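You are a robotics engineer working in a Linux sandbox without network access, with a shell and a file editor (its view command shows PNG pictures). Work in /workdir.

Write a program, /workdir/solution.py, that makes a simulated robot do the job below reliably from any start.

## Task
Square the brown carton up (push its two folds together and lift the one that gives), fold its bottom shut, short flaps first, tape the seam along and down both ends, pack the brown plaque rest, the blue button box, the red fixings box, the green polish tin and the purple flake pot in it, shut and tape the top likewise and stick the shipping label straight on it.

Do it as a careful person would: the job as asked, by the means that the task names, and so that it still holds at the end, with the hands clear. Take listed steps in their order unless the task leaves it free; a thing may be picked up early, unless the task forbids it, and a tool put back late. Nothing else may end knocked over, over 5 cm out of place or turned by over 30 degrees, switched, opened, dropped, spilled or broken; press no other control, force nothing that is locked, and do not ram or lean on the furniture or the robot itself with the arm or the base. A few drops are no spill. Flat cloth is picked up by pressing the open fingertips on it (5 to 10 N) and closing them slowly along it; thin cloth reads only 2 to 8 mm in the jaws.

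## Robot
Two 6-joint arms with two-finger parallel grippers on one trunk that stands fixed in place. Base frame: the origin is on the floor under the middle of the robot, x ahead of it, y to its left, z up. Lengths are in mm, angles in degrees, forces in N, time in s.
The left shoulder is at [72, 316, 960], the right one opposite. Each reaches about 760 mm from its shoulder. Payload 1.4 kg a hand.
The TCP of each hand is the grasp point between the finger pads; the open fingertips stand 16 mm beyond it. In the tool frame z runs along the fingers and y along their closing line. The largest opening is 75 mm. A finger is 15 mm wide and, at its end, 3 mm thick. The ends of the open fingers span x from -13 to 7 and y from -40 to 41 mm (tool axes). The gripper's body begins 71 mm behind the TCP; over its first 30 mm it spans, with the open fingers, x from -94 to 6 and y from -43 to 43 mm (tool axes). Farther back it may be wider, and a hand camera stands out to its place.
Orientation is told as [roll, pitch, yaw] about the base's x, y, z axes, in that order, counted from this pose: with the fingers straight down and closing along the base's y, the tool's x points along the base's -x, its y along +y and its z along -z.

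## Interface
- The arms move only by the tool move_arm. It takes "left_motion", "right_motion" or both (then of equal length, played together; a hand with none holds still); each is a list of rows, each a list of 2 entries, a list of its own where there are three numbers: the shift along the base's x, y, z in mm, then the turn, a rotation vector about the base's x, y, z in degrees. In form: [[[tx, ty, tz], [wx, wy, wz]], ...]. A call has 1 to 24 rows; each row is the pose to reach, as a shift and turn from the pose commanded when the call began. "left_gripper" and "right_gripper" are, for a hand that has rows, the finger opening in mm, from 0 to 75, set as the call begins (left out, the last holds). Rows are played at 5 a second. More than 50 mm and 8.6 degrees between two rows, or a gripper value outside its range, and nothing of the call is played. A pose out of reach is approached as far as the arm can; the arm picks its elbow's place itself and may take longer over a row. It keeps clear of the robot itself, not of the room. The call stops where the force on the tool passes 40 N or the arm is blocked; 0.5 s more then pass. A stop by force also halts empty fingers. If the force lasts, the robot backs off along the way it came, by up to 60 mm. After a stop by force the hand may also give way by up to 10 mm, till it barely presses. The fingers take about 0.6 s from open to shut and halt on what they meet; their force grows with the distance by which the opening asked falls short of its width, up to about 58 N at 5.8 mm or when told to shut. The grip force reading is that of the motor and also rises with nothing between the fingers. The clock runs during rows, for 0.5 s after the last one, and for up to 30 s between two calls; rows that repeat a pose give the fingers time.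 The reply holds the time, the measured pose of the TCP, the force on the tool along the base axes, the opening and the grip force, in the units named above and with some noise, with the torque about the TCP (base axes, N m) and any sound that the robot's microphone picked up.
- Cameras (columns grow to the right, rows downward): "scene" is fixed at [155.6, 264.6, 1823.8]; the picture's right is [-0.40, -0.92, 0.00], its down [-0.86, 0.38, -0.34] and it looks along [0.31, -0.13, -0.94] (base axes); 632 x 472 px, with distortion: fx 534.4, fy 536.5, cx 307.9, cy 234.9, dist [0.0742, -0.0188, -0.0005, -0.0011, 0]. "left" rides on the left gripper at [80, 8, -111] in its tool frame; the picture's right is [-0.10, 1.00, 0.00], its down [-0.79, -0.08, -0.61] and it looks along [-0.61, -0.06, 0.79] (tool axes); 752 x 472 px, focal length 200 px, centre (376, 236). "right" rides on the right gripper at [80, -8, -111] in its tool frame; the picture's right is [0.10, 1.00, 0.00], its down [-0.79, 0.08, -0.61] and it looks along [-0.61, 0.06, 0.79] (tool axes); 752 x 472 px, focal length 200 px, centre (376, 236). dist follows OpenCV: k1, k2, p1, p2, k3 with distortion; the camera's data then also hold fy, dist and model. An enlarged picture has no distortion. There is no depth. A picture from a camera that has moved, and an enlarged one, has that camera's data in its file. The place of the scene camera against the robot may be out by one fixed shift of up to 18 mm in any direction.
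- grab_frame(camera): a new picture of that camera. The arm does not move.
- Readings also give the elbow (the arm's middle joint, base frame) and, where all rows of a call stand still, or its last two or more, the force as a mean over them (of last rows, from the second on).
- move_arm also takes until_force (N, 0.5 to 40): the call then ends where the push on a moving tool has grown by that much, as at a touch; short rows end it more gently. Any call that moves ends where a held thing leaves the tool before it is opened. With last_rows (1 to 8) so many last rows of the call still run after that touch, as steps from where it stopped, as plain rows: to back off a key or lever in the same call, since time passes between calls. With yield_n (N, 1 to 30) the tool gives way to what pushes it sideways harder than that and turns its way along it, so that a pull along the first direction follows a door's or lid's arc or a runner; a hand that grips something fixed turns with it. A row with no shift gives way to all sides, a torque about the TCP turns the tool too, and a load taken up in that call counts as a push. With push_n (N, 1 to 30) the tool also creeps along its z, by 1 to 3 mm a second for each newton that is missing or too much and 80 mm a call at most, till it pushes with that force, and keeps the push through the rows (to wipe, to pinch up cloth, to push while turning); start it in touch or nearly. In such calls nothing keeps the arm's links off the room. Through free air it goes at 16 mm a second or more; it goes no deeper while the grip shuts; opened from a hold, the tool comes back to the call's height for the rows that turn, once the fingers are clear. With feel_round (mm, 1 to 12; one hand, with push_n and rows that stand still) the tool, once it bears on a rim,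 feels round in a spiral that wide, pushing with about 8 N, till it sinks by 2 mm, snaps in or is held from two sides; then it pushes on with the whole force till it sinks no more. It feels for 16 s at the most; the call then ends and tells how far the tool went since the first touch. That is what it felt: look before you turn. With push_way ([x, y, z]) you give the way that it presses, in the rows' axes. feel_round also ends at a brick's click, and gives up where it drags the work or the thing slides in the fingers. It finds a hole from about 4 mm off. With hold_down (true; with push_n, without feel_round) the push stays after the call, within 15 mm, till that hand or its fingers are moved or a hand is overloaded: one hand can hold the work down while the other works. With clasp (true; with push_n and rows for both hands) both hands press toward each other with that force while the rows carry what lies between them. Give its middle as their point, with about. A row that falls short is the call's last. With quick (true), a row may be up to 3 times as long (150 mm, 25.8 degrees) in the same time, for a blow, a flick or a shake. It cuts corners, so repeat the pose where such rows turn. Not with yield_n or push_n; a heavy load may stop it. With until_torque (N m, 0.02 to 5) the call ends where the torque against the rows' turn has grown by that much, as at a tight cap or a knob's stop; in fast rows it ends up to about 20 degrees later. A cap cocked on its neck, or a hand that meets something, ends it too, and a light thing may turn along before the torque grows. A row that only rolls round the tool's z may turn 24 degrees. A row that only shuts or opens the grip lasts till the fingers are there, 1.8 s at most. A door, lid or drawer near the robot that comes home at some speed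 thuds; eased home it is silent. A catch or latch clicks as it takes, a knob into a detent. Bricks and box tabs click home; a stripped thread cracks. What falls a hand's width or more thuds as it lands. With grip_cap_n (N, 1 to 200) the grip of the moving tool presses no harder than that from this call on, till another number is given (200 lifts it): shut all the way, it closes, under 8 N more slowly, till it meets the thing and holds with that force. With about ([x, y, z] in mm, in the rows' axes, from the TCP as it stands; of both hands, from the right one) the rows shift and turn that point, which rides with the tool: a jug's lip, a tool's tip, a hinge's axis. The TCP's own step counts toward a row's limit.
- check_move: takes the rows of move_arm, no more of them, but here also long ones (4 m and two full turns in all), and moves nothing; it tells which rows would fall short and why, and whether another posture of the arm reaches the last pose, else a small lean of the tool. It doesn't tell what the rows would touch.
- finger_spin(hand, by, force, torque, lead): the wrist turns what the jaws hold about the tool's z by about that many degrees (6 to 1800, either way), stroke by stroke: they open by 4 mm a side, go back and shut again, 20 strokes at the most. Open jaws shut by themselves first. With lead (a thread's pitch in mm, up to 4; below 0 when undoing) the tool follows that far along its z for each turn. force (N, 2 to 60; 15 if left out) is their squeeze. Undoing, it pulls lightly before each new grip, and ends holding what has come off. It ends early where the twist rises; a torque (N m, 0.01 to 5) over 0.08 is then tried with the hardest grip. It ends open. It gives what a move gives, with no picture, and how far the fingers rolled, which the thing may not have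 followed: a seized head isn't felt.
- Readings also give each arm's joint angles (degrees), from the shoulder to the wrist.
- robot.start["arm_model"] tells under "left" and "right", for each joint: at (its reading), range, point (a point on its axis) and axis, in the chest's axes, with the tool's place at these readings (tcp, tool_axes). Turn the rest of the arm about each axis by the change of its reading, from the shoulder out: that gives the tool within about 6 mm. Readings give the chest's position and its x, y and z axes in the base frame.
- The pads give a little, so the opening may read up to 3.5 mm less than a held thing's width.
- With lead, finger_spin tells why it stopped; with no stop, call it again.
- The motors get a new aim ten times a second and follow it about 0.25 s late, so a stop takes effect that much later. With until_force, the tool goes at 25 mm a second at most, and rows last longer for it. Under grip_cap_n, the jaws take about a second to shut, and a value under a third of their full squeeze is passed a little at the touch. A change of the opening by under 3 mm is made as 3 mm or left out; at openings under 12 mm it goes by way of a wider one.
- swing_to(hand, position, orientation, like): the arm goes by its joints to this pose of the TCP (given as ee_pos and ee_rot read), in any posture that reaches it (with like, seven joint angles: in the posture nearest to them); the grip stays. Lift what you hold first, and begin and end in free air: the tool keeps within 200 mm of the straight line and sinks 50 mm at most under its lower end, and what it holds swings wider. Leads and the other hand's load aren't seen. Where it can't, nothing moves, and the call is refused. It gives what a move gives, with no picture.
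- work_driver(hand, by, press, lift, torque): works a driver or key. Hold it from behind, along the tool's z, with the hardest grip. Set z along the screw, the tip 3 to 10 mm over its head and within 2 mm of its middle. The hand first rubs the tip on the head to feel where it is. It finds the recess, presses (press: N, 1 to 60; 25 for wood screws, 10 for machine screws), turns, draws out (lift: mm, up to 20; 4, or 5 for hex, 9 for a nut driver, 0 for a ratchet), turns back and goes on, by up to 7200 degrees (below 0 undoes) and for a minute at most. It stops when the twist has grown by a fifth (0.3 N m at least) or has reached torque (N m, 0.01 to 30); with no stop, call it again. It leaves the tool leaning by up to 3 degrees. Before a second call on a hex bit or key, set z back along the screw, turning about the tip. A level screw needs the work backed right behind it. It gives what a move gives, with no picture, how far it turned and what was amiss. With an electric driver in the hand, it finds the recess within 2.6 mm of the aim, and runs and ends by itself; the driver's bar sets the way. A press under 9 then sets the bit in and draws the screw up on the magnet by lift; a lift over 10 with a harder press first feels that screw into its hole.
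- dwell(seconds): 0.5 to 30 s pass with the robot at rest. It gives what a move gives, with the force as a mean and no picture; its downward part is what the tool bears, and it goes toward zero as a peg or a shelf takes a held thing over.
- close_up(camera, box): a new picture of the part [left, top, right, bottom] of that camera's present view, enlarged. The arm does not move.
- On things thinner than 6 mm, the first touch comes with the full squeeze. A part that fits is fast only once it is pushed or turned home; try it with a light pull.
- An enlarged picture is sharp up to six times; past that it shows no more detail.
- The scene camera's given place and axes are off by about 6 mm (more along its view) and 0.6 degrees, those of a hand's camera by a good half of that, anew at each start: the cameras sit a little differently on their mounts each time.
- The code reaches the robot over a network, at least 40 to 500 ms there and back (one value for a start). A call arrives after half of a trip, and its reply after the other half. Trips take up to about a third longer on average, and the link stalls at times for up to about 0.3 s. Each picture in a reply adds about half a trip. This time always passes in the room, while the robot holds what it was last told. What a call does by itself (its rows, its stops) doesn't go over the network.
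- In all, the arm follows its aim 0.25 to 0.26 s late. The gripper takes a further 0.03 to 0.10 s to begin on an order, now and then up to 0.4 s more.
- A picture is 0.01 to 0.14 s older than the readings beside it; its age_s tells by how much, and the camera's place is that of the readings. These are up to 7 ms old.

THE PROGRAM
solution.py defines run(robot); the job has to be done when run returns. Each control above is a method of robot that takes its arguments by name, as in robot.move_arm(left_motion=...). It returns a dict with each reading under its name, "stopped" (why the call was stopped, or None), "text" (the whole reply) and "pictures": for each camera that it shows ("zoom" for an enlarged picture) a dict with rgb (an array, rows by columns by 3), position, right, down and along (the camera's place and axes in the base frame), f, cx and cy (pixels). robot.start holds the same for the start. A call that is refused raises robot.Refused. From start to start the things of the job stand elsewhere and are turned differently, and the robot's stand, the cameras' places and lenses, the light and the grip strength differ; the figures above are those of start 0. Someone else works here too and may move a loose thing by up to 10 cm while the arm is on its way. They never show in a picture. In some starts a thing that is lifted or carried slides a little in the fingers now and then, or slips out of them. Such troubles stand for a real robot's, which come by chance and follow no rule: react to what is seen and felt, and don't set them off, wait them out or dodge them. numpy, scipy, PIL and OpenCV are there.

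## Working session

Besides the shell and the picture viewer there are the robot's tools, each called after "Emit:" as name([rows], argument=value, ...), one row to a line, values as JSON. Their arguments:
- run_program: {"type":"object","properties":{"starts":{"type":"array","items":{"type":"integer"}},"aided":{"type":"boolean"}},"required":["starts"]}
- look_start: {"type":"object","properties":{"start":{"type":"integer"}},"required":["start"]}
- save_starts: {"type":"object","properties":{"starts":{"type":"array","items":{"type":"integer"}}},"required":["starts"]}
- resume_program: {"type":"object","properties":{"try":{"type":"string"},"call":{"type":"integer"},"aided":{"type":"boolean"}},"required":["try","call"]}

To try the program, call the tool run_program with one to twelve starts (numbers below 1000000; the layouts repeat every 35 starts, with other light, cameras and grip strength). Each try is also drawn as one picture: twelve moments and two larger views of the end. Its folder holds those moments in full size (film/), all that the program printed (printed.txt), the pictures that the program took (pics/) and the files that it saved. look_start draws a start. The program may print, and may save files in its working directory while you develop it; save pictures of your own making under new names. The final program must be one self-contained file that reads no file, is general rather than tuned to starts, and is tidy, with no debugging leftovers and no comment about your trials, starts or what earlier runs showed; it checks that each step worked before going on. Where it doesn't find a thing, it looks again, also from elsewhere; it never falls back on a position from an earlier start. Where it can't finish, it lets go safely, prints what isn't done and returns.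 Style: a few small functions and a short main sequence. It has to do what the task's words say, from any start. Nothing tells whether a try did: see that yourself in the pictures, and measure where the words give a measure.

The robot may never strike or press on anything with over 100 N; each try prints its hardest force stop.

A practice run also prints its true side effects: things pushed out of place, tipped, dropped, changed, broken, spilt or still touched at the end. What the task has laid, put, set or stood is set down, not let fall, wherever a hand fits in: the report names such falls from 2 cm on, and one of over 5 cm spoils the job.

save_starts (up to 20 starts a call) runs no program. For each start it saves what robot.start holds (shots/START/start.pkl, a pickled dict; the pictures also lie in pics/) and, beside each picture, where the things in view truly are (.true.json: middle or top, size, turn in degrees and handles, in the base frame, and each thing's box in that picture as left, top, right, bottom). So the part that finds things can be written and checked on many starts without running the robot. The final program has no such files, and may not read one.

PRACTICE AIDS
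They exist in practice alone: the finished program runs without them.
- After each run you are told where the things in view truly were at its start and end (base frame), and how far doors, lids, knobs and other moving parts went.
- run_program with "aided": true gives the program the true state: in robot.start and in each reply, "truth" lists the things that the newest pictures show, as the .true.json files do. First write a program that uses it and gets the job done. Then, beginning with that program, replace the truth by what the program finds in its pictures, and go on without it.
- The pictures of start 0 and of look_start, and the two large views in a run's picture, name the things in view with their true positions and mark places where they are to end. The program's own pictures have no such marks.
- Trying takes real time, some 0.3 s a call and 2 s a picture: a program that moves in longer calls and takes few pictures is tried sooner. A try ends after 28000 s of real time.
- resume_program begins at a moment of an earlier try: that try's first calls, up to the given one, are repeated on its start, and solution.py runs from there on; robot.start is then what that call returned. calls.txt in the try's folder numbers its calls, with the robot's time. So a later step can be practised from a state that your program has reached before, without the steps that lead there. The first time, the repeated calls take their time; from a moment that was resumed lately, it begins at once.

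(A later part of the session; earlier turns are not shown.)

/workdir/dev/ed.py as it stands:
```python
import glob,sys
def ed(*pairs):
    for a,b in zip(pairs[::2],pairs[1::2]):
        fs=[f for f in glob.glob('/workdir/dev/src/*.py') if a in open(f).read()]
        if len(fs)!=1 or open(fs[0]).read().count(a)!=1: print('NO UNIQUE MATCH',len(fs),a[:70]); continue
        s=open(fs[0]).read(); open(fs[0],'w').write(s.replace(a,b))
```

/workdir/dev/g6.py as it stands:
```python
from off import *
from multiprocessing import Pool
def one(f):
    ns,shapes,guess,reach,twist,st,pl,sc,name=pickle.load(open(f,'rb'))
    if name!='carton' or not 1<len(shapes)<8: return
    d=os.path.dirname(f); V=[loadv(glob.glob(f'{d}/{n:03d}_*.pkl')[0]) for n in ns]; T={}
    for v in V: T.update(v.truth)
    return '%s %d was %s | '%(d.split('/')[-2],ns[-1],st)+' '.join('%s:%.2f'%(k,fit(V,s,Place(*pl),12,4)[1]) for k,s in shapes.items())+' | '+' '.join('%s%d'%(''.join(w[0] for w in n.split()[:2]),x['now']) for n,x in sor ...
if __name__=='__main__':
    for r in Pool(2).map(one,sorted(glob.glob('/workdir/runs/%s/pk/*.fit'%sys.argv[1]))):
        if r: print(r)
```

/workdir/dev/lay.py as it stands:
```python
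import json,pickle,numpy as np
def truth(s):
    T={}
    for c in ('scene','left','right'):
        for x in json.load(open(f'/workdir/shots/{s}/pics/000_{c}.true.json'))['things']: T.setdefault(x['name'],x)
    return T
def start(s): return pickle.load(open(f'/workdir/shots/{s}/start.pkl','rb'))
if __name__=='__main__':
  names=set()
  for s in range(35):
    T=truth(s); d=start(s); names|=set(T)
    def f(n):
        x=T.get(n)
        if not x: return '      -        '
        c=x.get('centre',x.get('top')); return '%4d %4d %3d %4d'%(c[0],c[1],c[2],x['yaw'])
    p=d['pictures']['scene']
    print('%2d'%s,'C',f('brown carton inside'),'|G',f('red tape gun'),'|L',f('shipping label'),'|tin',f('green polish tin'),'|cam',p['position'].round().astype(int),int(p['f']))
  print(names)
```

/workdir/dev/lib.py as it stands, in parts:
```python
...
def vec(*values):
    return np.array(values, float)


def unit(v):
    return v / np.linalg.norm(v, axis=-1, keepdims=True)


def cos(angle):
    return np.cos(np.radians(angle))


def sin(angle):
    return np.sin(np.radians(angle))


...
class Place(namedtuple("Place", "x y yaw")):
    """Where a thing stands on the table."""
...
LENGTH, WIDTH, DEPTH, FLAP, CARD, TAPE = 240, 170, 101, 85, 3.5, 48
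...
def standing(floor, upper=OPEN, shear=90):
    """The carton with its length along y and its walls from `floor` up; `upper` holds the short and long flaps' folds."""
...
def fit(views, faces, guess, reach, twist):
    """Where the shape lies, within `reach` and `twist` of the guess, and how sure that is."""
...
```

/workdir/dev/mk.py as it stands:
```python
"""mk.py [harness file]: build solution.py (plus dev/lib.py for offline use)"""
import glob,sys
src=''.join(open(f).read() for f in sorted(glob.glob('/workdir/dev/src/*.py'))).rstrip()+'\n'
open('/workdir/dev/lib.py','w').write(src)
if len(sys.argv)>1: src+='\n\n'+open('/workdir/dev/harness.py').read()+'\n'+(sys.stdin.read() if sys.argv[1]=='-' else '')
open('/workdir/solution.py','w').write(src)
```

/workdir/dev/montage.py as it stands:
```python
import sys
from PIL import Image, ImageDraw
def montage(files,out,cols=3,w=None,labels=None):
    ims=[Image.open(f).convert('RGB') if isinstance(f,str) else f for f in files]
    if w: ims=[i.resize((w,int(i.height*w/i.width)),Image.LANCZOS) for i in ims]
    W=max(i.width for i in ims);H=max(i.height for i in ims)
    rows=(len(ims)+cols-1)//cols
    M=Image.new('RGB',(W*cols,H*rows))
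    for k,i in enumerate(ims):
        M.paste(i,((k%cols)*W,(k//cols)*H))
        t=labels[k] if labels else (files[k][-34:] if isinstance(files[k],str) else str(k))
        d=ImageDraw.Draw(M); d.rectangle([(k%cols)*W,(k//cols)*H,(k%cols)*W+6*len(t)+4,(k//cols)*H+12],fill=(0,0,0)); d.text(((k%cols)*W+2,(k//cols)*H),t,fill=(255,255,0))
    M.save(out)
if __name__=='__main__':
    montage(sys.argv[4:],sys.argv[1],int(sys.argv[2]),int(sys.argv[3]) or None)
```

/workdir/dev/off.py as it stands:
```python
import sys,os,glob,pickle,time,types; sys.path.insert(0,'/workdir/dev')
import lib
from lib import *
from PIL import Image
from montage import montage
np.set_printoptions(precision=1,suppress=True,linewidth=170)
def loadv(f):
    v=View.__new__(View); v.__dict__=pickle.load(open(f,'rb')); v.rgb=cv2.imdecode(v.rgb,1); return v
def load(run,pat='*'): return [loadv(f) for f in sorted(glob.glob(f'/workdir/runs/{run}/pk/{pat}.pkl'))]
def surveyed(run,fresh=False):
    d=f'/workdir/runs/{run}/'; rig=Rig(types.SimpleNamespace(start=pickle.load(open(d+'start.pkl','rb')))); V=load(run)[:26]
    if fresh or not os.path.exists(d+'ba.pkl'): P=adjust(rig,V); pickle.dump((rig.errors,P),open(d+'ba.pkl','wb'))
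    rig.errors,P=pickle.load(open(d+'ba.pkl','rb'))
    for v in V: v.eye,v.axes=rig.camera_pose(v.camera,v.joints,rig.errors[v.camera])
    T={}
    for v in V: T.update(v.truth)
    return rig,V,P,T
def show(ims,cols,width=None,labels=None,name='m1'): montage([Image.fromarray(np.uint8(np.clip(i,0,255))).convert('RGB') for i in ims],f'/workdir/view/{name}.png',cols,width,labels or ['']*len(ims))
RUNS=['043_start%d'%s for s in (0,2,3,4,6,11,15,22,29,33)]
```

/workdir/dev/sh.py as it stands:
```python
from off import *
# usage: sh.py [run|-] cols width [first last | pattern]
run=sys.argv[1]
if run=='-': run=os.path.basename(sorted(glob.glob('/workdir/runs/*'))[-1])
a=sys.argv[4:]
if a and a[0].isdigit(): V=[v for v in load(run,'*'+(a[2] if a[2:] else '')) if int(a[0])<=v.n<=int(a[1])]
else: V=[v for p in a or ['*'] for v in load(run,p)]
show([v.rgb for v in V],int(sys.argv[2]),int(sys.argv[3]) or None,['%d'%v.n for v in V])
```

```bash
cd /workdir/dev; python g6.py '059*' | cut -c1-170; python sh.py 059_start9 3 520 '325*' '326*' '327*'
```

```text
059_start11 66 was 18 | 10:0.51 18:0.88 26:0.43 34:0.35 42:0.35 2:0.33 | 
059_start11 87 was False | False:0.34 True:0.12 | 
059_start11 91 was False | False:0.33 True:0.14 | 
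059_start11 95 was False | False:0.31 True:0.10 | 
059_start15 59 was 18 | 10:0.52 18:0.71 26:0.46 34:0.39 42:0.31 2:0.37 | 
059_start15 80 was True | False:0.19 True:0.73 | 
059_start15 88 was 86 | 0:0.62 50:0.59 86:0.79 | lb87 rb87
059_start15 118 was 90 | 0:0.39 50:0.46 90:0.77 | bb90 fb88 lb90 rb90
059_start15 145 was taped | 0:0.47 50:0.47 90:0.58 taped:0.82 | bb90 fb90 lb90 rb90
059_start15 175 was True | False:0.13 True:0.88 | lb90 rb90
059_start15 185 was True | False:0.14 True:0.65 | 
059_start15 286 was 86 | 0:0.58 50:0.50 86:0.63 | lt83 rt82
059_start15 310 was 90 | 0:0.40 50:0.39 90:0.67 | bb90 bt88 fb90 ft90 lt90 rt90
059_start15 337 was taped | 0:0.38 50:0.51 90:0.49 taped:0.71 | bt90 ft90 rt90
059_start33 59 was 18 | 10:0.63 18:0.95 26:0.89 34:0.73 42:0.51 2:0.49 | 
059_start33 80 was True | False:0.19 True:0.68 | 
059_start33 95 was 86 | 0:0.48 50:0.46 86:0.65 | lb87 rb88
059_start33 119 was 90 | 0:0.40 50:0.49 90:0.84 | bb90 fb88 lb90 rb90
059_start33 146 was taped | 0:0.53 50:0.59 90:0.73 taped:0.97 | bb90 fb90 lb90 rb90
059_start33 176 was True | False:0.09 True:0.92 | fb90 lb90
059_start33 186 was True | False:0.20 True:0.68 | 
059_start33 353 was 86 | 0:0.55 50:0.45 86:0.56 | lt83 rt82
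059_start33 377 was 90 | 0:0.50 50:0.54 90:0.92 | bb90 bt87 fb90 ft90 lt90 rt90
059_start33 404 was taped | 0:0.49 50:0.65 90:0.62 taped:1.10 | bt90 ft90 lt90 rt90
059_start4 59 was 18 | 10:0.41 18:0.68 26:0.59 34:0.47 42:0.42 2:0.33 | 
059_start4 80 was True | False:0.32 True:0.60 | 
059_start4 95 was 86 | 0:0.52 50:0.52 86:0.74 | lb87 rb87
059_start4 119 was 90 | 0:0.46 50:0.48 90:0.82 | bb90 fb88 lb90 rb90
059_start4 146 was taped | 0:0.47 50:0.45 90:0.63 taped:0.94 | bb90 fb90 lb91 rb91
059_start4 176 was True | False:0.08 True:0.76 | fb90 lb90
059_start4 186 was True | False:0.32 True:0.73 | 
059_start4 300 was 86 | 0:0.59 50:0.52 86:0.63 | lt83 rt82
059_start4 324 was 90 | 0:0.50 50:0.48 90:0.71 | bb90 bt87 fb90 ft90 lt90 rt90
059_start4 351 was taped | 0:0.38 50:0.52 90:0.57 taped:0.96 | bt90 ft90 lt90 rt90
059_start9 59 was 18 | 10:0.48 18:0.74 26:0.57 34:0.57 42:0.45 2:0.42 | 
059_start9 80 was True | False:0.26 True:0.52 | 
059_start9 88 was 86 | 0:0.49 50:0.49 86:0.66 | lb87 rb88
059_start9 111 was 90 | 0:0.36 50:0.40 90:0.58 | bb90 fb88 lb90 rb90
059_start9 138 was taped | 0:0.39 50:0.45 90:0.48 taped:0.77 | bb90 fb90 lb90 rb90
059_start9 168 was True | False:0.09 True:0.74 | lb90 rb90
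059_start9 178 was True | False:0.27 True:0.54 | 
059_start9 327 was 0 | 0:0.46 50:0.37 86:0.43 | lt83 rt82
059_start9 335 was 0 | 0:0.45 50:0.37 86:0.43 | lt83 rt82
059_start9 343 was 0 | 0:0.46 50:0.38 86:0.44 | lt83 rt82
```

View /workdir/view/m1.png

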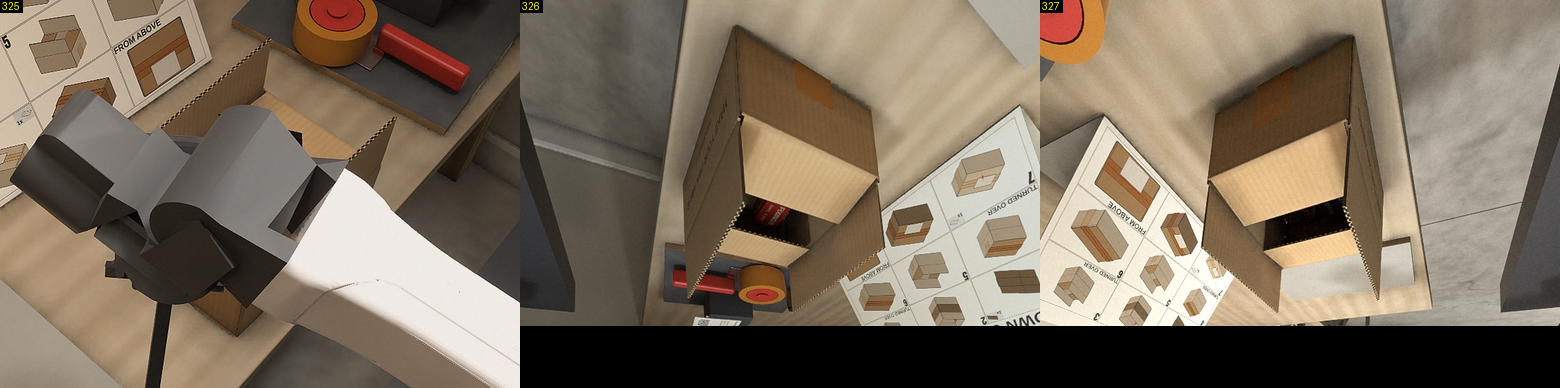

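```bash
cd /workdir/dev; cat > g9.py <<'E'
from off import *
from multiprocessing import Pool
def one(a):
    r,n,fl=a; f=f'/workdir/runs/{r}/pk/{n:03d}.fit'
    ns,shapes,guess,reach,twist,st,pl,sc,name=pickle.load(open(f,'rb'))
    d=os.path.dirname(f); V=[loadv(glob.glob(f'{d}/{n:03d}_*.pkl')[0]) for n in ns]
    return '%s %d '%(r,n)+' '.join('%s:%.2f'%(k,fit(V,standing(fl,(k,0)),Place(*pl),12,4)[1]) for k in (-50,-42,-36,-30,0,50,70,78,82,86,90))
if __name__=='__main__':
    for r in Pool(2).map(one,[('059_start9',327,2),('059_start4',300,2),('059_start33',353,2),('059_start15',286,2),('059_start9',88,85),('059_start33',95,85),('059_start33',186,2),('059_start9',178,2),('059_start33',200,2),('063_start9',259,2)]): print(r)
E
python g9.py
```

```text
059_start9 327 -50:0.37 -42:0.38 -36:0.37 -30:0.37 0:0.46 50:0.37 70:0.35 78:0.43 82:0.51 86:0.43 90:0.41
059_start4 300 -50:0.52 -42:0.56 -36:0.48 -30:0.50 0:0.59 50:0.52 70:0.49 78:0.57 82:0.75 86:0.63 90:0.59
059_start33 353 -50:0.49 -42:0.48 -36:0.44 -30:0.43 0:0.55 50:0.45 70:0.46 78:0.58 82:0.67 86:0.56 90:0.52
059_start15 286 -50:0.44 -42:0.50 -36:0.48 -30:0.49 0:0.58 50:0.50 70:0.48 78:0.51 82:0.61 86:0.63 90:0.56
059_start9 88 -50:0.45 -42:0.42 -36:0.41 -30:0.43 0:0.49 50:0.49 70:0.43 78:0.46 82:0.48 86:0.66 90:0.57
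059_start33 95 -50:0.43 -42:0.40 -36:0.41 -30:0.41 0:0.48 50:0.46 70:0.44 78:0.48 82:0.53 86:0.65 90:0.57
059_start33 186 -50:0.50 -42:0.55 -36:0.52 -30:0.50 0:0.68 50:0.45 70:0.51 78:0.49 82:0.51 86:0.53 90:0.51
059_start9 178 -50:0.46 -42:0.44 -36:0.44 -30:0.44 0:0.54 50:0.41 70:0.43 78:0.42 82:0.44 86:0.42 90:0.41
059_start33 200 -50:0.68 -42:0.79 -36:0.75 -30:0.66 0:0.66 50:0.57 70:0.59 78:0.59 82:0.62 86:0.63 90:0.65
063_start9 259 -50:0.42 -42:0.49 -36:0.46 -30:0.43 0:0.43 50:0.37 70:0.37 78:0.38 82:0.39 86:0.39 90:0.40
```

```bash
cd /workdir/dev; python - <<'E'
from ed import ed
ed('''        a, b = vec(*ends) - drop * Z
        flap = FLAP * (np.cross(Z, unit(b - a)) * sin(fold) + Z * cos(fold))
        cut = CARD * unit(np.cross(flap, b - a))
        faces += [(vec(a, b, b + way, a + way) + start, None) for start, way in ((0, -a[2] * Z), (0, flap), (flap - cut / 2, cut))]
''','''        flap, hinge = FLAP * (np.cross(Z, unit(b - a)) * sin(fold) + Z * cos(fold)), -drop * Z * (fold != 0)
        cut = CARD * unit(np.cross(flap, b - a))
        faces += [(vec(a, b, b + way, a + way) + start, None)
                  for start, way in ((0, -a[2] * Z), (hinge, flap), (hinge + flap - cut / 2, cut))]
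''','for *ends, fold, drop in','for a, b, fold, drop in')
E
python mk.py; python g9.py
```

```text
059_start9 327 -50:0.37 -42:0.38 -36:0.37 -30:0.37 0:0.41 50:0.35 70:0.35 78:0.43 82:0.50 86:0.43 90:0.41
059_start4 300 -50:0.51 -42:0.55 -36:0.48 -30:0.50 0:0.48 50:0.48 70:0.48 78:0.56 82:0.74 86:0.62 90:0.56
059_start33 353 -50:0.51 -42:0.50 -36:0.46 -30:0.45 0:0.51 50:0.45 70:0.48 78:0.59 82:0.66 86:0.57 90:0.54
059_start15 286 -50:0.40 -42:0.45 -36:0.44 -30:0.45 0:0.49 50:0.43 70:0.42 78:0.46 82:0.55 86:0.56 90:0.50
059_start9 88 -50:0.45 -42:0.39 -36:0.40 -30:0.41 0:0.41 50:0.44 70:0.40 78:0.43 82:0.45 86:0.64 90:0.55
059_start33 95 -50:0.43 -42:0.40 -36:0.40 -30:0.40 0:0.45 50:0.46 70:0.45 78:0.49 82:0.54 86:0.66 90:0.58
059_start33 186 -50:0.45 -42:0.50 -36:0.46 -30:0.44 0:0.61 50:0.39 70:0.44 78:0.43 82:0.46 86:0.48 90:0.46
059_start9 178 -50:0.40 -42:0.38 -36:0.39 -30:0.38 0:0.46 50:0.35 70:0.37 78:0.36 82:0.39 86:0.37 90:0.36
059_start33 200 -50:0.62 -42:0.74 -36:0.71 -30:0.61 0:0.67 50:0.52 70:0.53 78:0.54 82:0.56 86:0.58 90:0.59
063_start9 259 -50:0.42 -42:0.48 -36:0.45 -30:0.42 0:0.37 50:0.34 70:0.33 78:0.34 82:0.36 86:0.36 90:0.37
```

```bash
cd /workdir/dev; nproc; cat > g10.py <<'E'
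from off import *
from multiprocessing import Pool
def one(f):
    ns,shapes,guess,reach,twist,st,pl,sc,name=pickle.load(open(f,'rb'))
    if name!='carton': return
    d=os.path.dirname(f); V=[loadv(glob.glob(f'{d}/{n:03d}_*.pkl')[0]) for n in ns]
    per=[fit([v],shapes[st],Place(*pl),3,1)[1] for v in V]
    p,s=fit(V[1:],shapes[st],Place(*guess),reach,twist)
    return d.split('/')[-2],ns[-1],st,sc,s,vec(*p)-pl,per
if __name__=='__main__':
    R=[r for r in Pool(2).map(one,sorted(glob.glob('/workdir/runs/%s/pk/*.fit'%sys.argv[1]))) if r]
    for run in sorted({r[0] for r in R}):
        Q=[r for r in R if r[0]==run]; print(run,'all min %.2f hands min %.2f'%(min(r[3] for r in Q),min(r[4] for r in Q)),'median',np.median([r[5] for r in Q],0),'scene median %.2f'%np.median([r[6][0] for r in Q]))
        for r in Q:
            if abs(r[5]).max()>4 or r[4]<.55: print('   ',r[1],r[2],'%.2f %.2f'%r[3:5],r[5],np.round(r[6],2).tolist())
E
python g10.py '059*'
```

```text
2
059_start11 all min 0.31 hands min 0.35 median [0. 0. 0.] scene median 0.52
    87 False 0.34 0.44 [0.6 3.  0.2] [0.34, 0.59, 0.58]
    91 False 0.33 0.35 [  -0.6 -233.3    5.4] [0.2, 0.38, 0.59]
    95 False 0.31 0.51 [ -46.7 -346.6   -0.5] [0.41, 0.21, 0.4]
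059_start14 all min 0.70 hands min 0.79 median [ 0.   0.  -0.1] scene median 0.85
    58 2 0.75 0.92 [-0.5 -9.1 -0.2] [0.82, 1.09, 1.13]
059_start15 all min 0.54 hands min 0.68 median [0. 0. 0.] scene median 0.56
059_start33 all min 0.56 hands min 0.58 median [0.  0.1 0. ] scene median 0.72
    353 86 0.56 0.58 [0.  5.7 0.3] [0.79, 0.59, 0.81]
059_start4 all min 0.56 hands min 0.68 median [-0.5  0.   0. ] scene median 0.54
059_start9 all min 0.43 hands min 0.56 median [0. 0. 0.] scene median 0.45
    185 0 0.48 0.62 [ 0.   6.9 -0.4] [0.45, 0.71, 0.62]
    279 0 0.45 0.59 [-1.1  5.7 -1.8] [0.43, 0.67, 0.62]
```

```bash
cd /workdir; grep -E '^SEE|^==' runs/059_start14/log.txt | cut -c1-120; grep -vE 'survey|stand_back' runs/059_start11/log.txt | cut -c1-150 | head -60; cd dev; python - <<'E'
from off import *
for r in ('059_start14','059_start11'):
    d,b,items,reply=pickle.load(open(f'/workdir/runs/{r}/state_40.pkl','rb')); print({k:vec(*v) for k,v in b.items()},np.array(items))
E
```

```text
== 40 t43 real 131 square_up
SEE 44 t73 carton 2 [349.8 -28.3   0.6] off [-4.   2.3  1.6] s0.96 cpu1 true [ 377 -110  747] yaw -90 tilt 0 rw2
SEE 51 t86 carton 2 [404.3  -4.7  -3.4] off [-10.7 -21.4  -3.4] s0.84 cpu1 true [424 -85 747] yaw -94 tilt 0 rw2
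SEE 58 t98 carton 2 [407.6  -1.3  -3.7] off [ -7.4 -18.   -3.7] s0.75 cpu1 true [428 -83 747] yaw -94 tilt 0 rw2
SEE 65 t111 carton 2 [408.2  -3.   -3. ] off [ -6.8 -19.7  -3. ] s0.94 cpu1 true [429 -83 747] yaw -93 tilt 0 rw2
SEE 72 t123 carton 2 [411.7  -3.6  -3.7] off [ -3.3 -20.3  -3.7] s0.90 cpu1 true [430 -83 747] yaw -93 tilt 0 rw2
SEE 79 t135 carton 2 [409.9  -3.6  -3.3] off [ -5.1 -20.3  -3.3] s0.87 cpu1 true [431 -82 747] yaw -93 tilt 0 rw2
SEE 86 t147 carton 2 [410.5  -1.3  -2.9] off [ -4.5 -18.   -2.9] s0.74 cpu1 true [431 -81 747] yaw -93 tilt 0 rw2
SEE 93 t159 carton 2 [410.4  -1.3  -3. ] off [ -4.6 -18.   -3. ] s0.88 cpu1 yaw -93 tilt 0 
SEE 100 t172 carton 2 [411.1  -0.7  -2.9] off [ -3.9 -17.4  -2.9] s0.78 cpu1 yaw -93 tilt 0 
SEE 107 t184 carton 2 [411.5   0.4  -2.6] off [ -3.5 -16.3  -2.6] s0.70 cpu1 true [432 -81 747] yaw -93 tilt 0 rw2
== 110 t193 real 324 end
== 40 t39 real 89 square_up
SEE 44 t66 carton 2 [523.4  66.6  -2.4] off [ 0.  -2.8  0.3] s0.94 cpu1 yaw -93 tilt 0 rw2
    . 45 t71 drag_flat:757 l [523 112  28] e[-2  0  3] F[-6  2  1] w0 r [ 513 -147   29] e[-1  1  4] F[-3  0  1] w0
    . 46 t74 drag_flat:759 l [496 146  15] e[ 0 -2 -1] F[ 2 -1  0] w0 r [ 497 -115   16] e[ 1 -2  0] F[1 0 0] w0
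    . 47 t75 drag_flat:760 l [500 146 126] e[ 4 -2 -4] F[ 0 -1 -2] w0 r [ 500 -113  127] e[ 4  0 -3] F[6 1 1] w0
SEE 51 t78 carton 2 [501.9  89.9  -0.4] off [  6.2 -12.5  -0.4] s0.88 cpu1 yaw -92 tilt 0 
    . 52 t82 drag_flat:757 l [499 134  30] e[-3 -1  5] F[-1  0  2] w0 r [ 496 -126   28] e[-4 -1  3] F[-5 -2  0] w0
    . 53 t84 drag_flat:759 l [497 145  15] e[ 2 -3 -1] F[-4  2  0] w0 r [ 494 -116   13] e[-2 -3 -3] F[ 6  2 -1] w0
    . 54 t86 drag_flat:760 l [499 146 125] e[ 3 -2 -5] F[ 1 -1 -2] w0 r [ 501 -113  126] e[ 5  0 -4] F[ 0  0 -1] w0
SEE 58 t88 carton 2 [501.9  93.3  -0.4] off [ 6.2 -9.  -0.4] s0.89 cpu1 yaw -92 tilt 0 
    . 59 t93 prise:778 l [497 227  44] e[-6  1  3] F[-4 -1  1] w0 r [ 492 -213   43] e[-7  0  3] F[ 0 -1  2] w0
    . 60 t96 prise:779 l [499 198   2] e[ -4 -17   1] F[ 1 31 10] w0 r [ 492 -186   18] e[-7 14  1] F[  2 -28   0] w0
    . 61 t100 prise:780 l [502 211   4] e[-1 -3 -4] F[-1  3 -3] w0 r [497 -72 146] e[-4  1 -7] F[ 4 -1  2] w0
    . 62 t103 prise:781 l [508 231 106] e[ 6  1 -5] F[ 1 -1 -2] w0 r [ 505 -209  144] e[ 5  2 -4] F[ 2  0 -1] w0
SEE 66 t105 carton 18 [505.4  99.5  -1.1] off [ 3.5  6.2 -0.7] s0.88 cpu7 true [505  14 768] yaw -91 tilt 0 rw16
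    . 67 t115 overbend:792 r [ 331 -272  369] e[ 1 -2 -1] F[2 0 2] w40
    . 68 t118 overbend:793 l [504 222   5] e[-4  1  4] F[0 2 3] w0 r [ 496 -142   63] e[-4 -2  4] F[ 0 -1  2] w40
    . 69 t122 overbend:796 l [495 134  27] e[ 0 -1 -3] F[-5  1  0] w0 r [487 -25 157] e[ -9  13 -10] F[-3 -1  9] w41
    . 70 t124 overbend:798 l [498 302 158] e[ 2 -3 -2] F[ 0  0 -1] w0 r [488 -15 151] e[ -8   9 -10] F[-3  2  6] w41
    . 71 t127 overbend:799 r [487  25 124] e[-9  1 -3] F[ 2  0 12] w40
    . 72 t133 overbend:800
    . 73 t136 overbend:801 r [ 498 -179  218] e[ 2 -1 -3] F[ 2  0 -1] w40
SEE 77 t139 carton 90 [503.1 -11.3  -0.2] off [  7.4 -11.3  -0.2] s0.83 cpu16 true [504 -14 828] yaw -90 tilt 0 lt1 rw90
== 77 t139 real 235 stand_bottom_up
== 77 t139 real 235 turn_over
    . 78 t160 tip_forward:845 l [498 131 142] e[-6 -1 -9] F[1 0 1] w44 r [ 496 -153  142] e[-6  1 -9] F[0 0 2] w44
    . 79 t161 tip_forward:846 l [506 105 145] e[ 2 -7  2] F[-2  8  3] w44 r [ 505 -129  144] e[2 6 1] F[ 0 -8  0] w44
    . 80 t166 tip_forward:847 l [549 146 181] e[-2 -7 15] F[-6 14  6] w44 r [551 -85 183] e[ 0  8 17] F[ -3 -15   6] w44
    . 81 t168 tip_forward:849 l [554 147 162] e[ 3 -7 26] F[ 4 14  7] w44 r [555 -87 169] e[ 5  6 33] F[ -5 -13   7] w44
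  NOTE 82 ['heard: thud, thud, thud']
    . 82 t169 tip_forward:850 l [551 163 148] e[ 0 -1  2] F[-3  0  0] w44 r [ 550 -101  147] e[-1  2  1] F[ 6  0 -1] w44
    . 83 t171 tip_forward:851 l [552 211 210] e[ 1  2 -6] F[6 2 1] w44 r [ 553 -150  211] e[ 2 -2 -5] F[5 0 0] w44
SEE 87 t176 carton False [466.4 134.1   0. ] off [-29.3 103.7   0. ] s0.34 cpu2 yaw -88 tilt 5 
    . 88 t179 locate:700 l [302 267 420] e[ 2 -3  0] F[ 1 -2 -1] w44 r [ 303 -269  420] e[3 1 0] F[ 1  1 -2] w44
SEE 91 t179 carton False [454.3 173.2  -2.7] off [-41.4 142.9  -2.7] s0.33 cpu5 yaw -88 tilt 5 
    . 92 t186 locate:700 l [371 272 439] e[ 1  2 -1] F[-2  0 -3] w44 r [ 371 -271  439] e[ 1 -1 -1] F[-2  1 -3] w44
SEE 95 t186 carton False [530.9 146.1   0.2] off [ 35.2 115.7   0.2] s0.31 cpu18 yaw -88 tilt 5 
EXC Failed('the carton is not to be seen') ['g:1242', 'stand_bottom_up:894', 'g:1242', 'turn_over:888', 'see_carton:742', 'locate:1223', 'locate:702']
== 95 t186 real 310 end
{'carton': array([ 352.3, -115.6,   -1. ]), 'board': array([ 374.5, -465. ,   -4.1]), 'gun': array([ 379.1, -382.9,   -6.4]), 'label': array([ 327.9, -539.4,   -3.4]), 'order': array([440.2, 272.8,  -8.7]), 'spot': array([415. , -93.3,   0. ]), 'taping': array([445., -45., -81.]), 'flat': array([415. , -68.3,   0. ]), 'turning': array([415. , -55.3,   0. ])} [[407.  129.9  -9.3]
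 [491.6 375.5  -9.8]
 [395.9 306.1  -9.5]
 [460.8 213.4   0. ]
 [498.  285.8   0. ]]
{'carton': array([519.6, -15.5,  -2.6]), 'board': array([ 600.4, -377.7,    3.5]), 'gun': array([ 596.4, -292. ,    0.7]), 'label': array([ 564.7, -451. ,    3.5]), 'order': array([583.3, 438. ,  12.7]), 'spot': array([495.7,   0. ,   0. ]), 'taping': array([465.7, -45. , -81. ]), 'flat': array([495.7,  17.4,   0. ]), 'turning': array([495.7,  30.4,   0. ])} [[556.5 548.4  10.7]
 [572.1 322.9  12.8]
 [634.7 424.8  14.1]
 [538.7 485.8   0. ]
 [533.4 405.3   0. ]]
```

View /workdir/runs/059_start11/film.png

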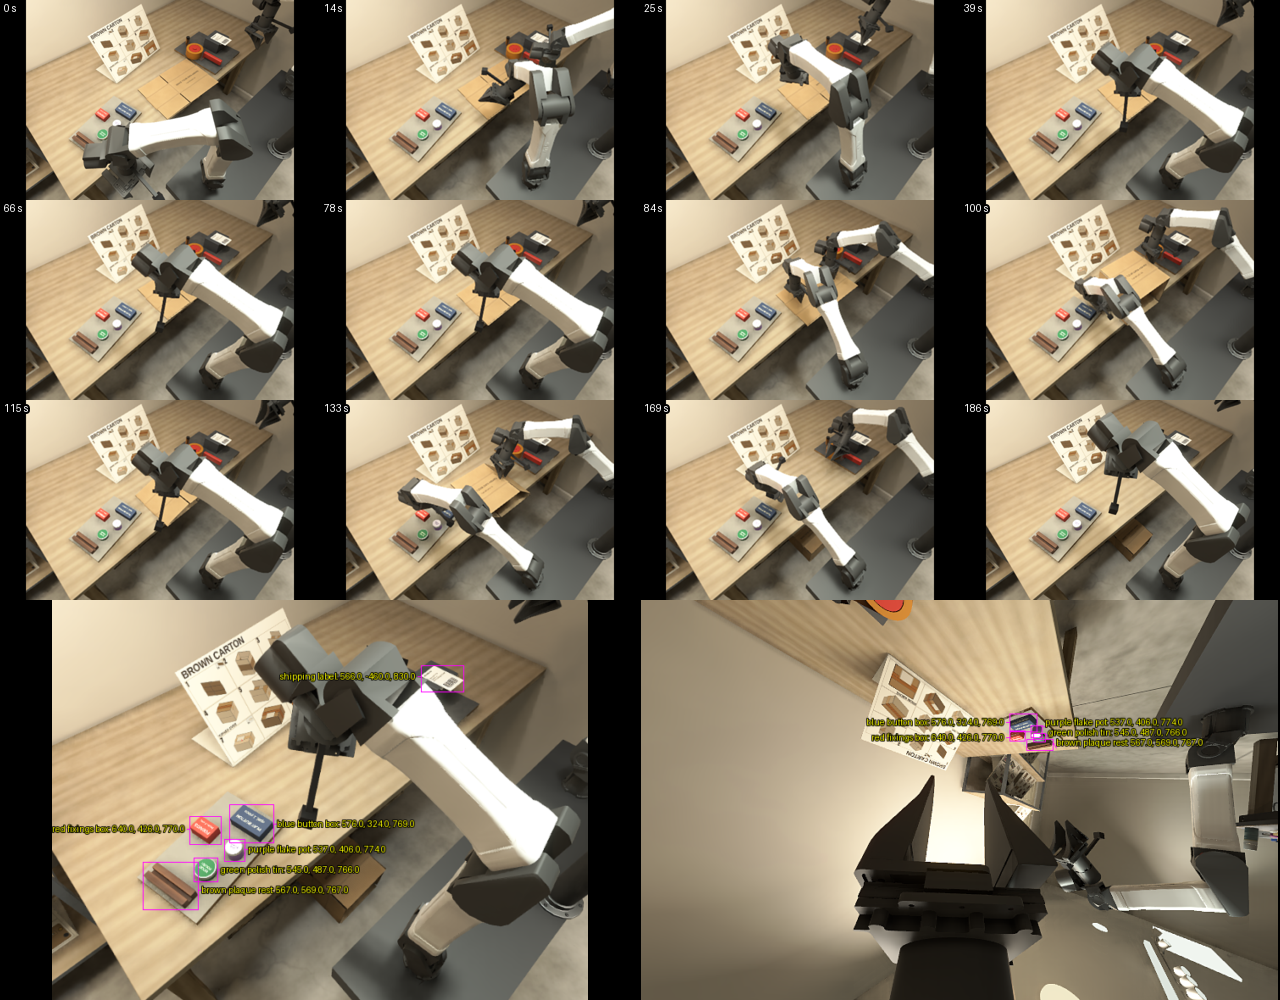

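```bash
cd /workdir/dev; python dry.py 11 2>&1 | cut -c1-150; python dry.py 6 turn1 upright bring | cut -c1-150
```

```text
11 drag l [529. 108. 130.] q [20. 55. 44. 67. 90. 21.] lean -13 gap 147 r:roll pt10
11 drag l [529. 108.  25.] q [20. 67. 44. 61. 90. 21.] lean -10 gap 65 r:roll pt10
11 drag l [529. 108.  10.] q [20. 69. 44. 59. 90. 21.] lean -7 gap 54 r:roll pt10
11 drag l [490. 144.  10.] q [18. 63. 56. 60. 90. 18.] lean -5 gap 60 r:roll pt10
11 drag r [ 495. -122.  130.] q [20. 55. 44. 76. 90. 21.] lean -4 gap 109 r:roll pt8
11 prise r [495. -73. 152.] q [21. 53. 44. 72. 79. 23.] lean -5 gap 28 l:blue butt pt1
11 prise r [ 495. -113.  137.] q [18. 55. 44. 75. 82. 19.] lean -4 gap 28 l:blue butt pt5
11 overbend r [495.   2. 146.] q [25. 56. 44. 65. 73. 29.] lean -5 gap 182 r:table pt8
11 overbend r [495.  24. 127.] q [29. 57. 44. 62. 80. 33.] lean -10 gap 171 r:table pt8
11 overbend r [495. -11. 154.] q [23. 55. 44. 67. 69. 26.] lean -7 gap 176 r:table pt8
11 turn1 l [550. 145. 166.] q [-3. 66. 47. 83. 30. 94.] lean -5 gap 55 r:roll pt7
11 turn1 l [550. 145. 136.] q [-3. 71. 44. 83. 30. 92.] lean -5 gap 32 r:roll pt7
11 turn1 l [550. 145. 136.] q [-3. 71. 44. 83. 30. 92.] lean -4 gap 32 r:roll pt7
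11 turn1 l [550. 145. 136.] q [-3. 71. 44. 83. 30. 92.] lean -4 gap 32 r:roll pt7
11 turn1 l [550. 155. 146.] q [ -1.  62.  44.  82.  52. 100.] lean -12 gap 41 r:roll pt7
11 bringB l [530. 103. 120.] q [ 6. 65. 44. 64. 35. -1.] lean -12 gap 94 r:plate pt19
11 bringB l [537.  87. 120.] q [ 8. 65. 44. 60. 35. -3.] lean -21 gap 62 r:plate pt19
11 bringB l [537.  87. 120.] q [ 8. 65. 44. 60. 35. -3.] lean -21 gap 62 r:plate pt19
11 bringB l [537.  87. 120.] q [ 8. 65. 44. 60. 35. -3.] lean -21 gap 62 r:plate pt19
11 bringB l [551. 101. 120.] q [ 6. 65. 44. 58. 35. -2.] lean -23 gap 50 r:plate pt18
11 bringB l [573. 123. 180.] q [ 6. 55. 44. 58. 48. -1.] lean -25 gap 57 r:plate pt18
11 bringB r [527. -77. 120.] q [ 9. 65. 44. 62. 35. -3.] lean -20 gap 71 l:plate pt21
11 bringB r [513. -63. 120.] q [11. 65. 44. 64. 35. -3.] lean -17 gap 78 l:plate pt21
11 bringB r [513. -63. 120.] q [11. 65. 44. 64. 35. -3.] lean -16 gap 84 l:plate pt21
11 bringB r [513. -63. 120.] q [11. 65. 44. 64. 35. -3.] lean -16 gap 84 l:plate pt21
11 bringB r [502. -72. 120.] q [10. 65. 44. 68. 35. -3.] lean -12 gap 91 l:plate pt21
11 bringB r [490. -79. 120.] q [ 9. 66. 44. 72. 35. -3.] lean -4 gap 105 r:roll pt11
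11 tapeB r [615. -21. 140.] q [ 10.  56.  44.  38.  15. 113.] lean -5 gap 207 l:table pt10
11 tapeB r [598. -24. 140.] q [ 11.  55.  44.  45.  15. 107.] lean -4 gap 207 l:table pt10
11 upright r [506. -72. 120.] q [10. 65. 44. 67. 35. -2.] lean -9 gap 102 l:plate pt21
11 upright r [513. -63. 120.] q [11. 65. 44. 64. 35. -3.] lean -16 gap 84 l:plate pt21
11 upright r [513. -63. 120.] q [11. 65. 44. 64. 35. -3.] lean -16 gap 84 l:plate pt21
11 upright r [513. -63. 120.] q [11. 65. 44. 64. 35. -3.] lean -16 gap 84 l:plate pt21
11 upright r [527. -77. 120.] q [ 9. 65. 44. 62. 35. -3.] lean -19 gap 71 l:plate pt21
11 upright r [548. -98. 180.] q [ 9. 54. 44. 62. 48. -1.] lean -20 gap 76 l:plate pt21
11 upright l [551. 101. 120.] q [ 6. 65. 44. 58. 35. -2.] lean -25 gap 50 r:plate pt18
11 upright l [537.  87. 120.] q [ 8. 65. 44. 60. 35. -3.] lean -22 gap 56 r:plate pt19
11 upright l [537.  87. 120.] q [ 8. 65. 44. 60. 35. -3.] lean -21 gap 62 r:plate pt19
11 upright l [537.  87. 120.] q [ 8. 65. 44. 60. 35. -3.] lean -21 gap 62 r:plate pt19
11 upright l [519. 103. 120.] q [ 6. 65. 44. 67. 35. -4.] lean -15 gap 72 r:plate pt19
11 upright l [497. 114. 120.] q [ 5. 64. 46. 73. 35. -5.] lean -4 gap 98 r:plate pt21
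11 spread l [495.  77. 142.] q [22. 54. 44. 72. 80. 23.] lean -5 gap 191 r:roll pt10
11 spread r [ 495. -116.  158.] q [18. 52. 44. 76. 80. 19.] lean -4 gap 184 r:roll pt8
11 put purp l [483. -24. 132.] q [ 38.  56.  44.  64.  81. -51.] lean -8 gap 25 l:wall1 pt12
11 put purp l [471. -25.  54.] q [ 39.  65.  44.  61.  81. -50.] lean -5 gap 14 l:wall1 pt11
11 put purp l [471. -24.  67.] q [ 39.  63.  44.  62.  81. -50.] lean -2 gap 8 l:wall1 pt9
11 put purp l [483. -24. 132.] q [ 38.  56.  44.  64.  81. -51.] lean -8 gap 10 l:wall1 pt7
11 put blue l [483.  55. 132.] q [ 37.  56.  44.  75.  96. -55.] lean -8 gap 23 l:wall1 pt10
11 put blue l [471.  45.  77.] q [ 38.  63.  44.  73.  96. -53.] lean -6 gap 10 l:wall1 pt11
11 put blue l [471.  55.  22.] q [ 37.  70.  44.  69.  96. -53.] lean 0 gap 3 l:wall1 pt9
11 put blue l [471.  55.  67.] q [ 37.  64.  44.  73.  96. -53.] lean -2 gap 1 l:wall1 pt9
11 put blue l [483.  55. 132.] q [ 37.  56.  44.  75.  96. -55.] lean -8 gap 3 l:wall1 pt9
11 put gree l [471. -80.  22.] q [ 36.  59.  69.  25.  59. -46.] lean 0 gap 6 l:wall1 pt9
11 put gree l [471. -80.  67.] q [ 36.  55.  66.  32.  59. -46.] lean 0 gap 6 l:wall1 pt9
11 put brow l [535.  21.  80.] q [ 36.  63.  44.  57.  97. -56.] lean -5 gap 23 l:wall0 pt5
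11 put brow l [535.  21.  54.] q [ 36.  66.  44.  55.  97. -55.] lean -5 gap 21 l:wall0 pt5
11 put brow l [535.  30.  22.] q [ 36.  70.  44.  54.  97. -56.] lean -2 gap 7 l:flap pt19
11 put brow l [535.  30.  22.] q [ 36.  70.  44.  54.  97. -56.] lean -2 gap 7 l:flap pt19
11 put brow l [535.  30.  67.] q [ 36.  64.  44.  57.  97. -56.] lean -3 gap 9 l:wall0 pt0
11 put red  l [533. -76.  51.] q [ 34.  65.  50.  35.  63. -52.] lean 0 gap 9 l:wall0 pt5
11 put red  l [533. -76.  26.] q [ 34.  67.  52.  31.  63. -52.] lean 0 gap 8 l:wall0 pt5
11 put red  l [533. -76.  24.] q [ 34.  67.  52.  31.  63. -52.] lean 0 gap 8 l:wall0 pt5
11 put red  l [533. -76.  22.] q [ 34.  67.  52.  31.  63. -52.] lean 0 gap 8 l:wall0 pt5
11 put red  l [533. -76.  22.] q [ 34.  67.  52.  31.  63. -52.] lean 0 gap 1 l:wall0 pt0
11 put red  l [533. -76.  67.] q [ 34.  64.  49.  38.  63. -52.] lean 0 gap 1 l:wall0 pt0
11 put red  l [514. -76. 132.] q [ 35.  55.  50.  44.  64. -51.] lean 0 gap 7 l:wall0 pt0
11 bringU l [530. 103.  92.] q [ 6. 68. 44. 62. 35. -2.] lean -11 gap 88 r:handle pt8
11 bringU l [537.  87.  92.] q [ 8. 68. 44. 58. 36. -4.] lean -20 gap 53 r:plate pt19
11 bringU l [537.  87.  92.] q [ 8. 68. 44. 58. 36. -4.] lean -20 gap 53 r:plate pt19
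11 bringU l [537.  87.  92.] q [ 8. 68. 44. 58. 36. -4.] lean -20 gap 53 r:plate pt19
11 bringU l [551. 101.  92.] q [ 6. 68. 44. 56. 36. -3.] lean -23 gap 39 r:plate pt18
11 bringU l [573. 123. 152.] q [ 7. 58. 44. 57. 49. -2.] lean -26 gap 41 r:plate pt18
11 bringU r [527. -77.  92.] q [ 9. 68. 44. 60. 36. -4.] lean -21 gap 64 l:plate pt21
11 bringU r [513. -63.  92.] q [11. 68. 44. 62. 36. -4.] lean -16 gap 71 l:plate pt21
11 bringU r [513. -63.  92.] q [11. 68. 44. 62. 36. -4.] lean -15 gap 78 l:plate pt21
11 bringU r [513. -63.  92.] q [11. 68. 44. 62. 36. -4.] lean -15 gap 78 l:plate pt21
11 bringU r [502. -72.  92.] q [10. 68. 44. 66. 35. -4.] lean -11 gap 85 l:plate pt21
6 turn1 r [ 514. -141.  146.] q [ 1. 58. 52. 83. 53. 97.] lean -6 gap 54 r:roll pt2
6 bringB l [506.  95. 120.] q [ 7. 65. 44. 70. 35. -6.] lean -8 gap 72 r:plate pt19
6 bringB l [517.  80. 120.] q [ 9. 65. 44. 65. 35. -5.] lean -17 gap 45 r:plate pt19
6 bringB l [517.  80. 120.] q [ 9. 65. 44. 65. 35. -5.] lean -17 gap 45 r:plate pt19
6 bringB l [517.  80. 120.] q [ 9. 65. 44. 65. 35. -5.] lean -17 gap 45 r:plate pt19
6 bringB l [531.  94. 120.] q [ 7. 65. 44. 63. 35. -5.] lean -20 gap 36 r:plate pt19
6 bringB l [553. 115. 180.] q [ 8. 54. 44. 63. 48. -2.] lean -21 gap 43 r:plate pt19
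6 bringB r [507. -84. 120.] q [ 9. 65. 44. 69. 36. -8.] lean -16 gap 54 l:plate pt21
6 bringB r [493. -70. 120.] q [11. 65. 44. 71. 36. -9.] lean -13 gap 60 l:plate pt21
6 bringB r [493. -70. 120.] q [11. 65. 44. 71. 36. -9.] lean -12 gap 66 l:plate pt21
6 bringB r [493. -70. 120.] q [11. 65. 44. 71. 36. -9.] lean -12 gap 66 l:plate pt21
6 bringB r [482. -79. 120.] q [10. 65. 44. 75. 35. -9.] lean -8 gap 72 l:plate pt21
6 upright r [486. -79. 120.] q [10. 65. 44. 74. 35. -8.] lean -5 gap 83 l:plate pt21
6 upright r [493. -70. 120.] q [11. 65. 44. 71. 36. -9.] lean -12 gap 66 l:plate pt21
6 upright r [493. -70. 120.] q [11. 65. 44. 71. 36. -9.] lean -12 gap 66 l:plate pt21
6 upright r [493. -70. 120.] q [11. 65. 44. 71. 36. -9.] lean -12 gap 66 l:plate pt21
6 upright r [507. -84. 120.] q [ 9. 65. 44. 69. 36. -8.] lean -15 gap 54 l:plate pt21
6 upright r [ 528. -106.  180.] q [ 9. 54. 44. 68. 49. -4.] lean -16 gap 60 l:plate pt21
6 upright l [531.  94. 120.] q [ 7. 65. 44. 63. 35. -5.] lean -21 gap 36 r:plate pt19
6 upright l [517.  80. 120.] q [ 9. 65. 44. 65. 35. -5.] lean -18 gap 41 r:plate pt19
6 upright l [517.  80. 120.] q [ 9. 65. 44. 65. 35. -5.] lean -17 gap 45 r:plate pt19
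6 upright l [517.  80. 120.] q [ 9. 65. 44. 65. 35. -5.] lean -17 gap 45 r:plate pt19
6 upright l [499.  95. 120.] q [ 8. 65. 44. 72. 35. -7.] lean -11 gap 55 r:plate pt19
6 bringU l [506.  95.  92.] q [ 7. 68. 44. 68. 35. -6.] lean -7 gap 65 r:plate pt19
6 bringU l [517.  80.  92.] q [ 9. 68. 44. 63. 36. -6.] lean -16 gap 33 r:plate pt19
6 bringU l [517.  80.  92.] q [ 9. 68. 44. 63. 36. -6.] lean -16 gap 33 r:plate pt19
6 bringU l [517.  80.  92.] q [ 9. 68. 44. 63. 36. -6.] lean -16 gap 33 r:plate pt19
6 bringU l [531.  94.  92.] q [ 7. 68. 44. 61. 36. -6.] lean -19 gap 19 r:plate pt19
6 bringU l [553. 115. 152.] q [ 8. 57. 44. 62. 49. -4.] lean -22 gap 23 r:plate pt19
6 bringU r [507. -84.  92.] q [ 9. 68. 44. 67. 36. -9.] lean -17 gap 44 l:plate pt21
6 bringU r [493. -70.  92.] q [ 11.  68.  44.  69.  36. -10.] lean -13 gap 51 l:plate pt21
6 bringU r [493. -70.  92.] q [ 11.  68.  44.  69.  36. -10.] lean -11 gap 58 l:plate pt21
6 bringU r [493. -70.  92.] q [ 11.  68.  44.  69.  36. -10.] lean -11 gap 58 l:plate pt21
6 bringU r [482. -79.  92.] q [ 10.  69.  44.  73.  35. -10.] lean -7 gap 65 l:plate pt21
```

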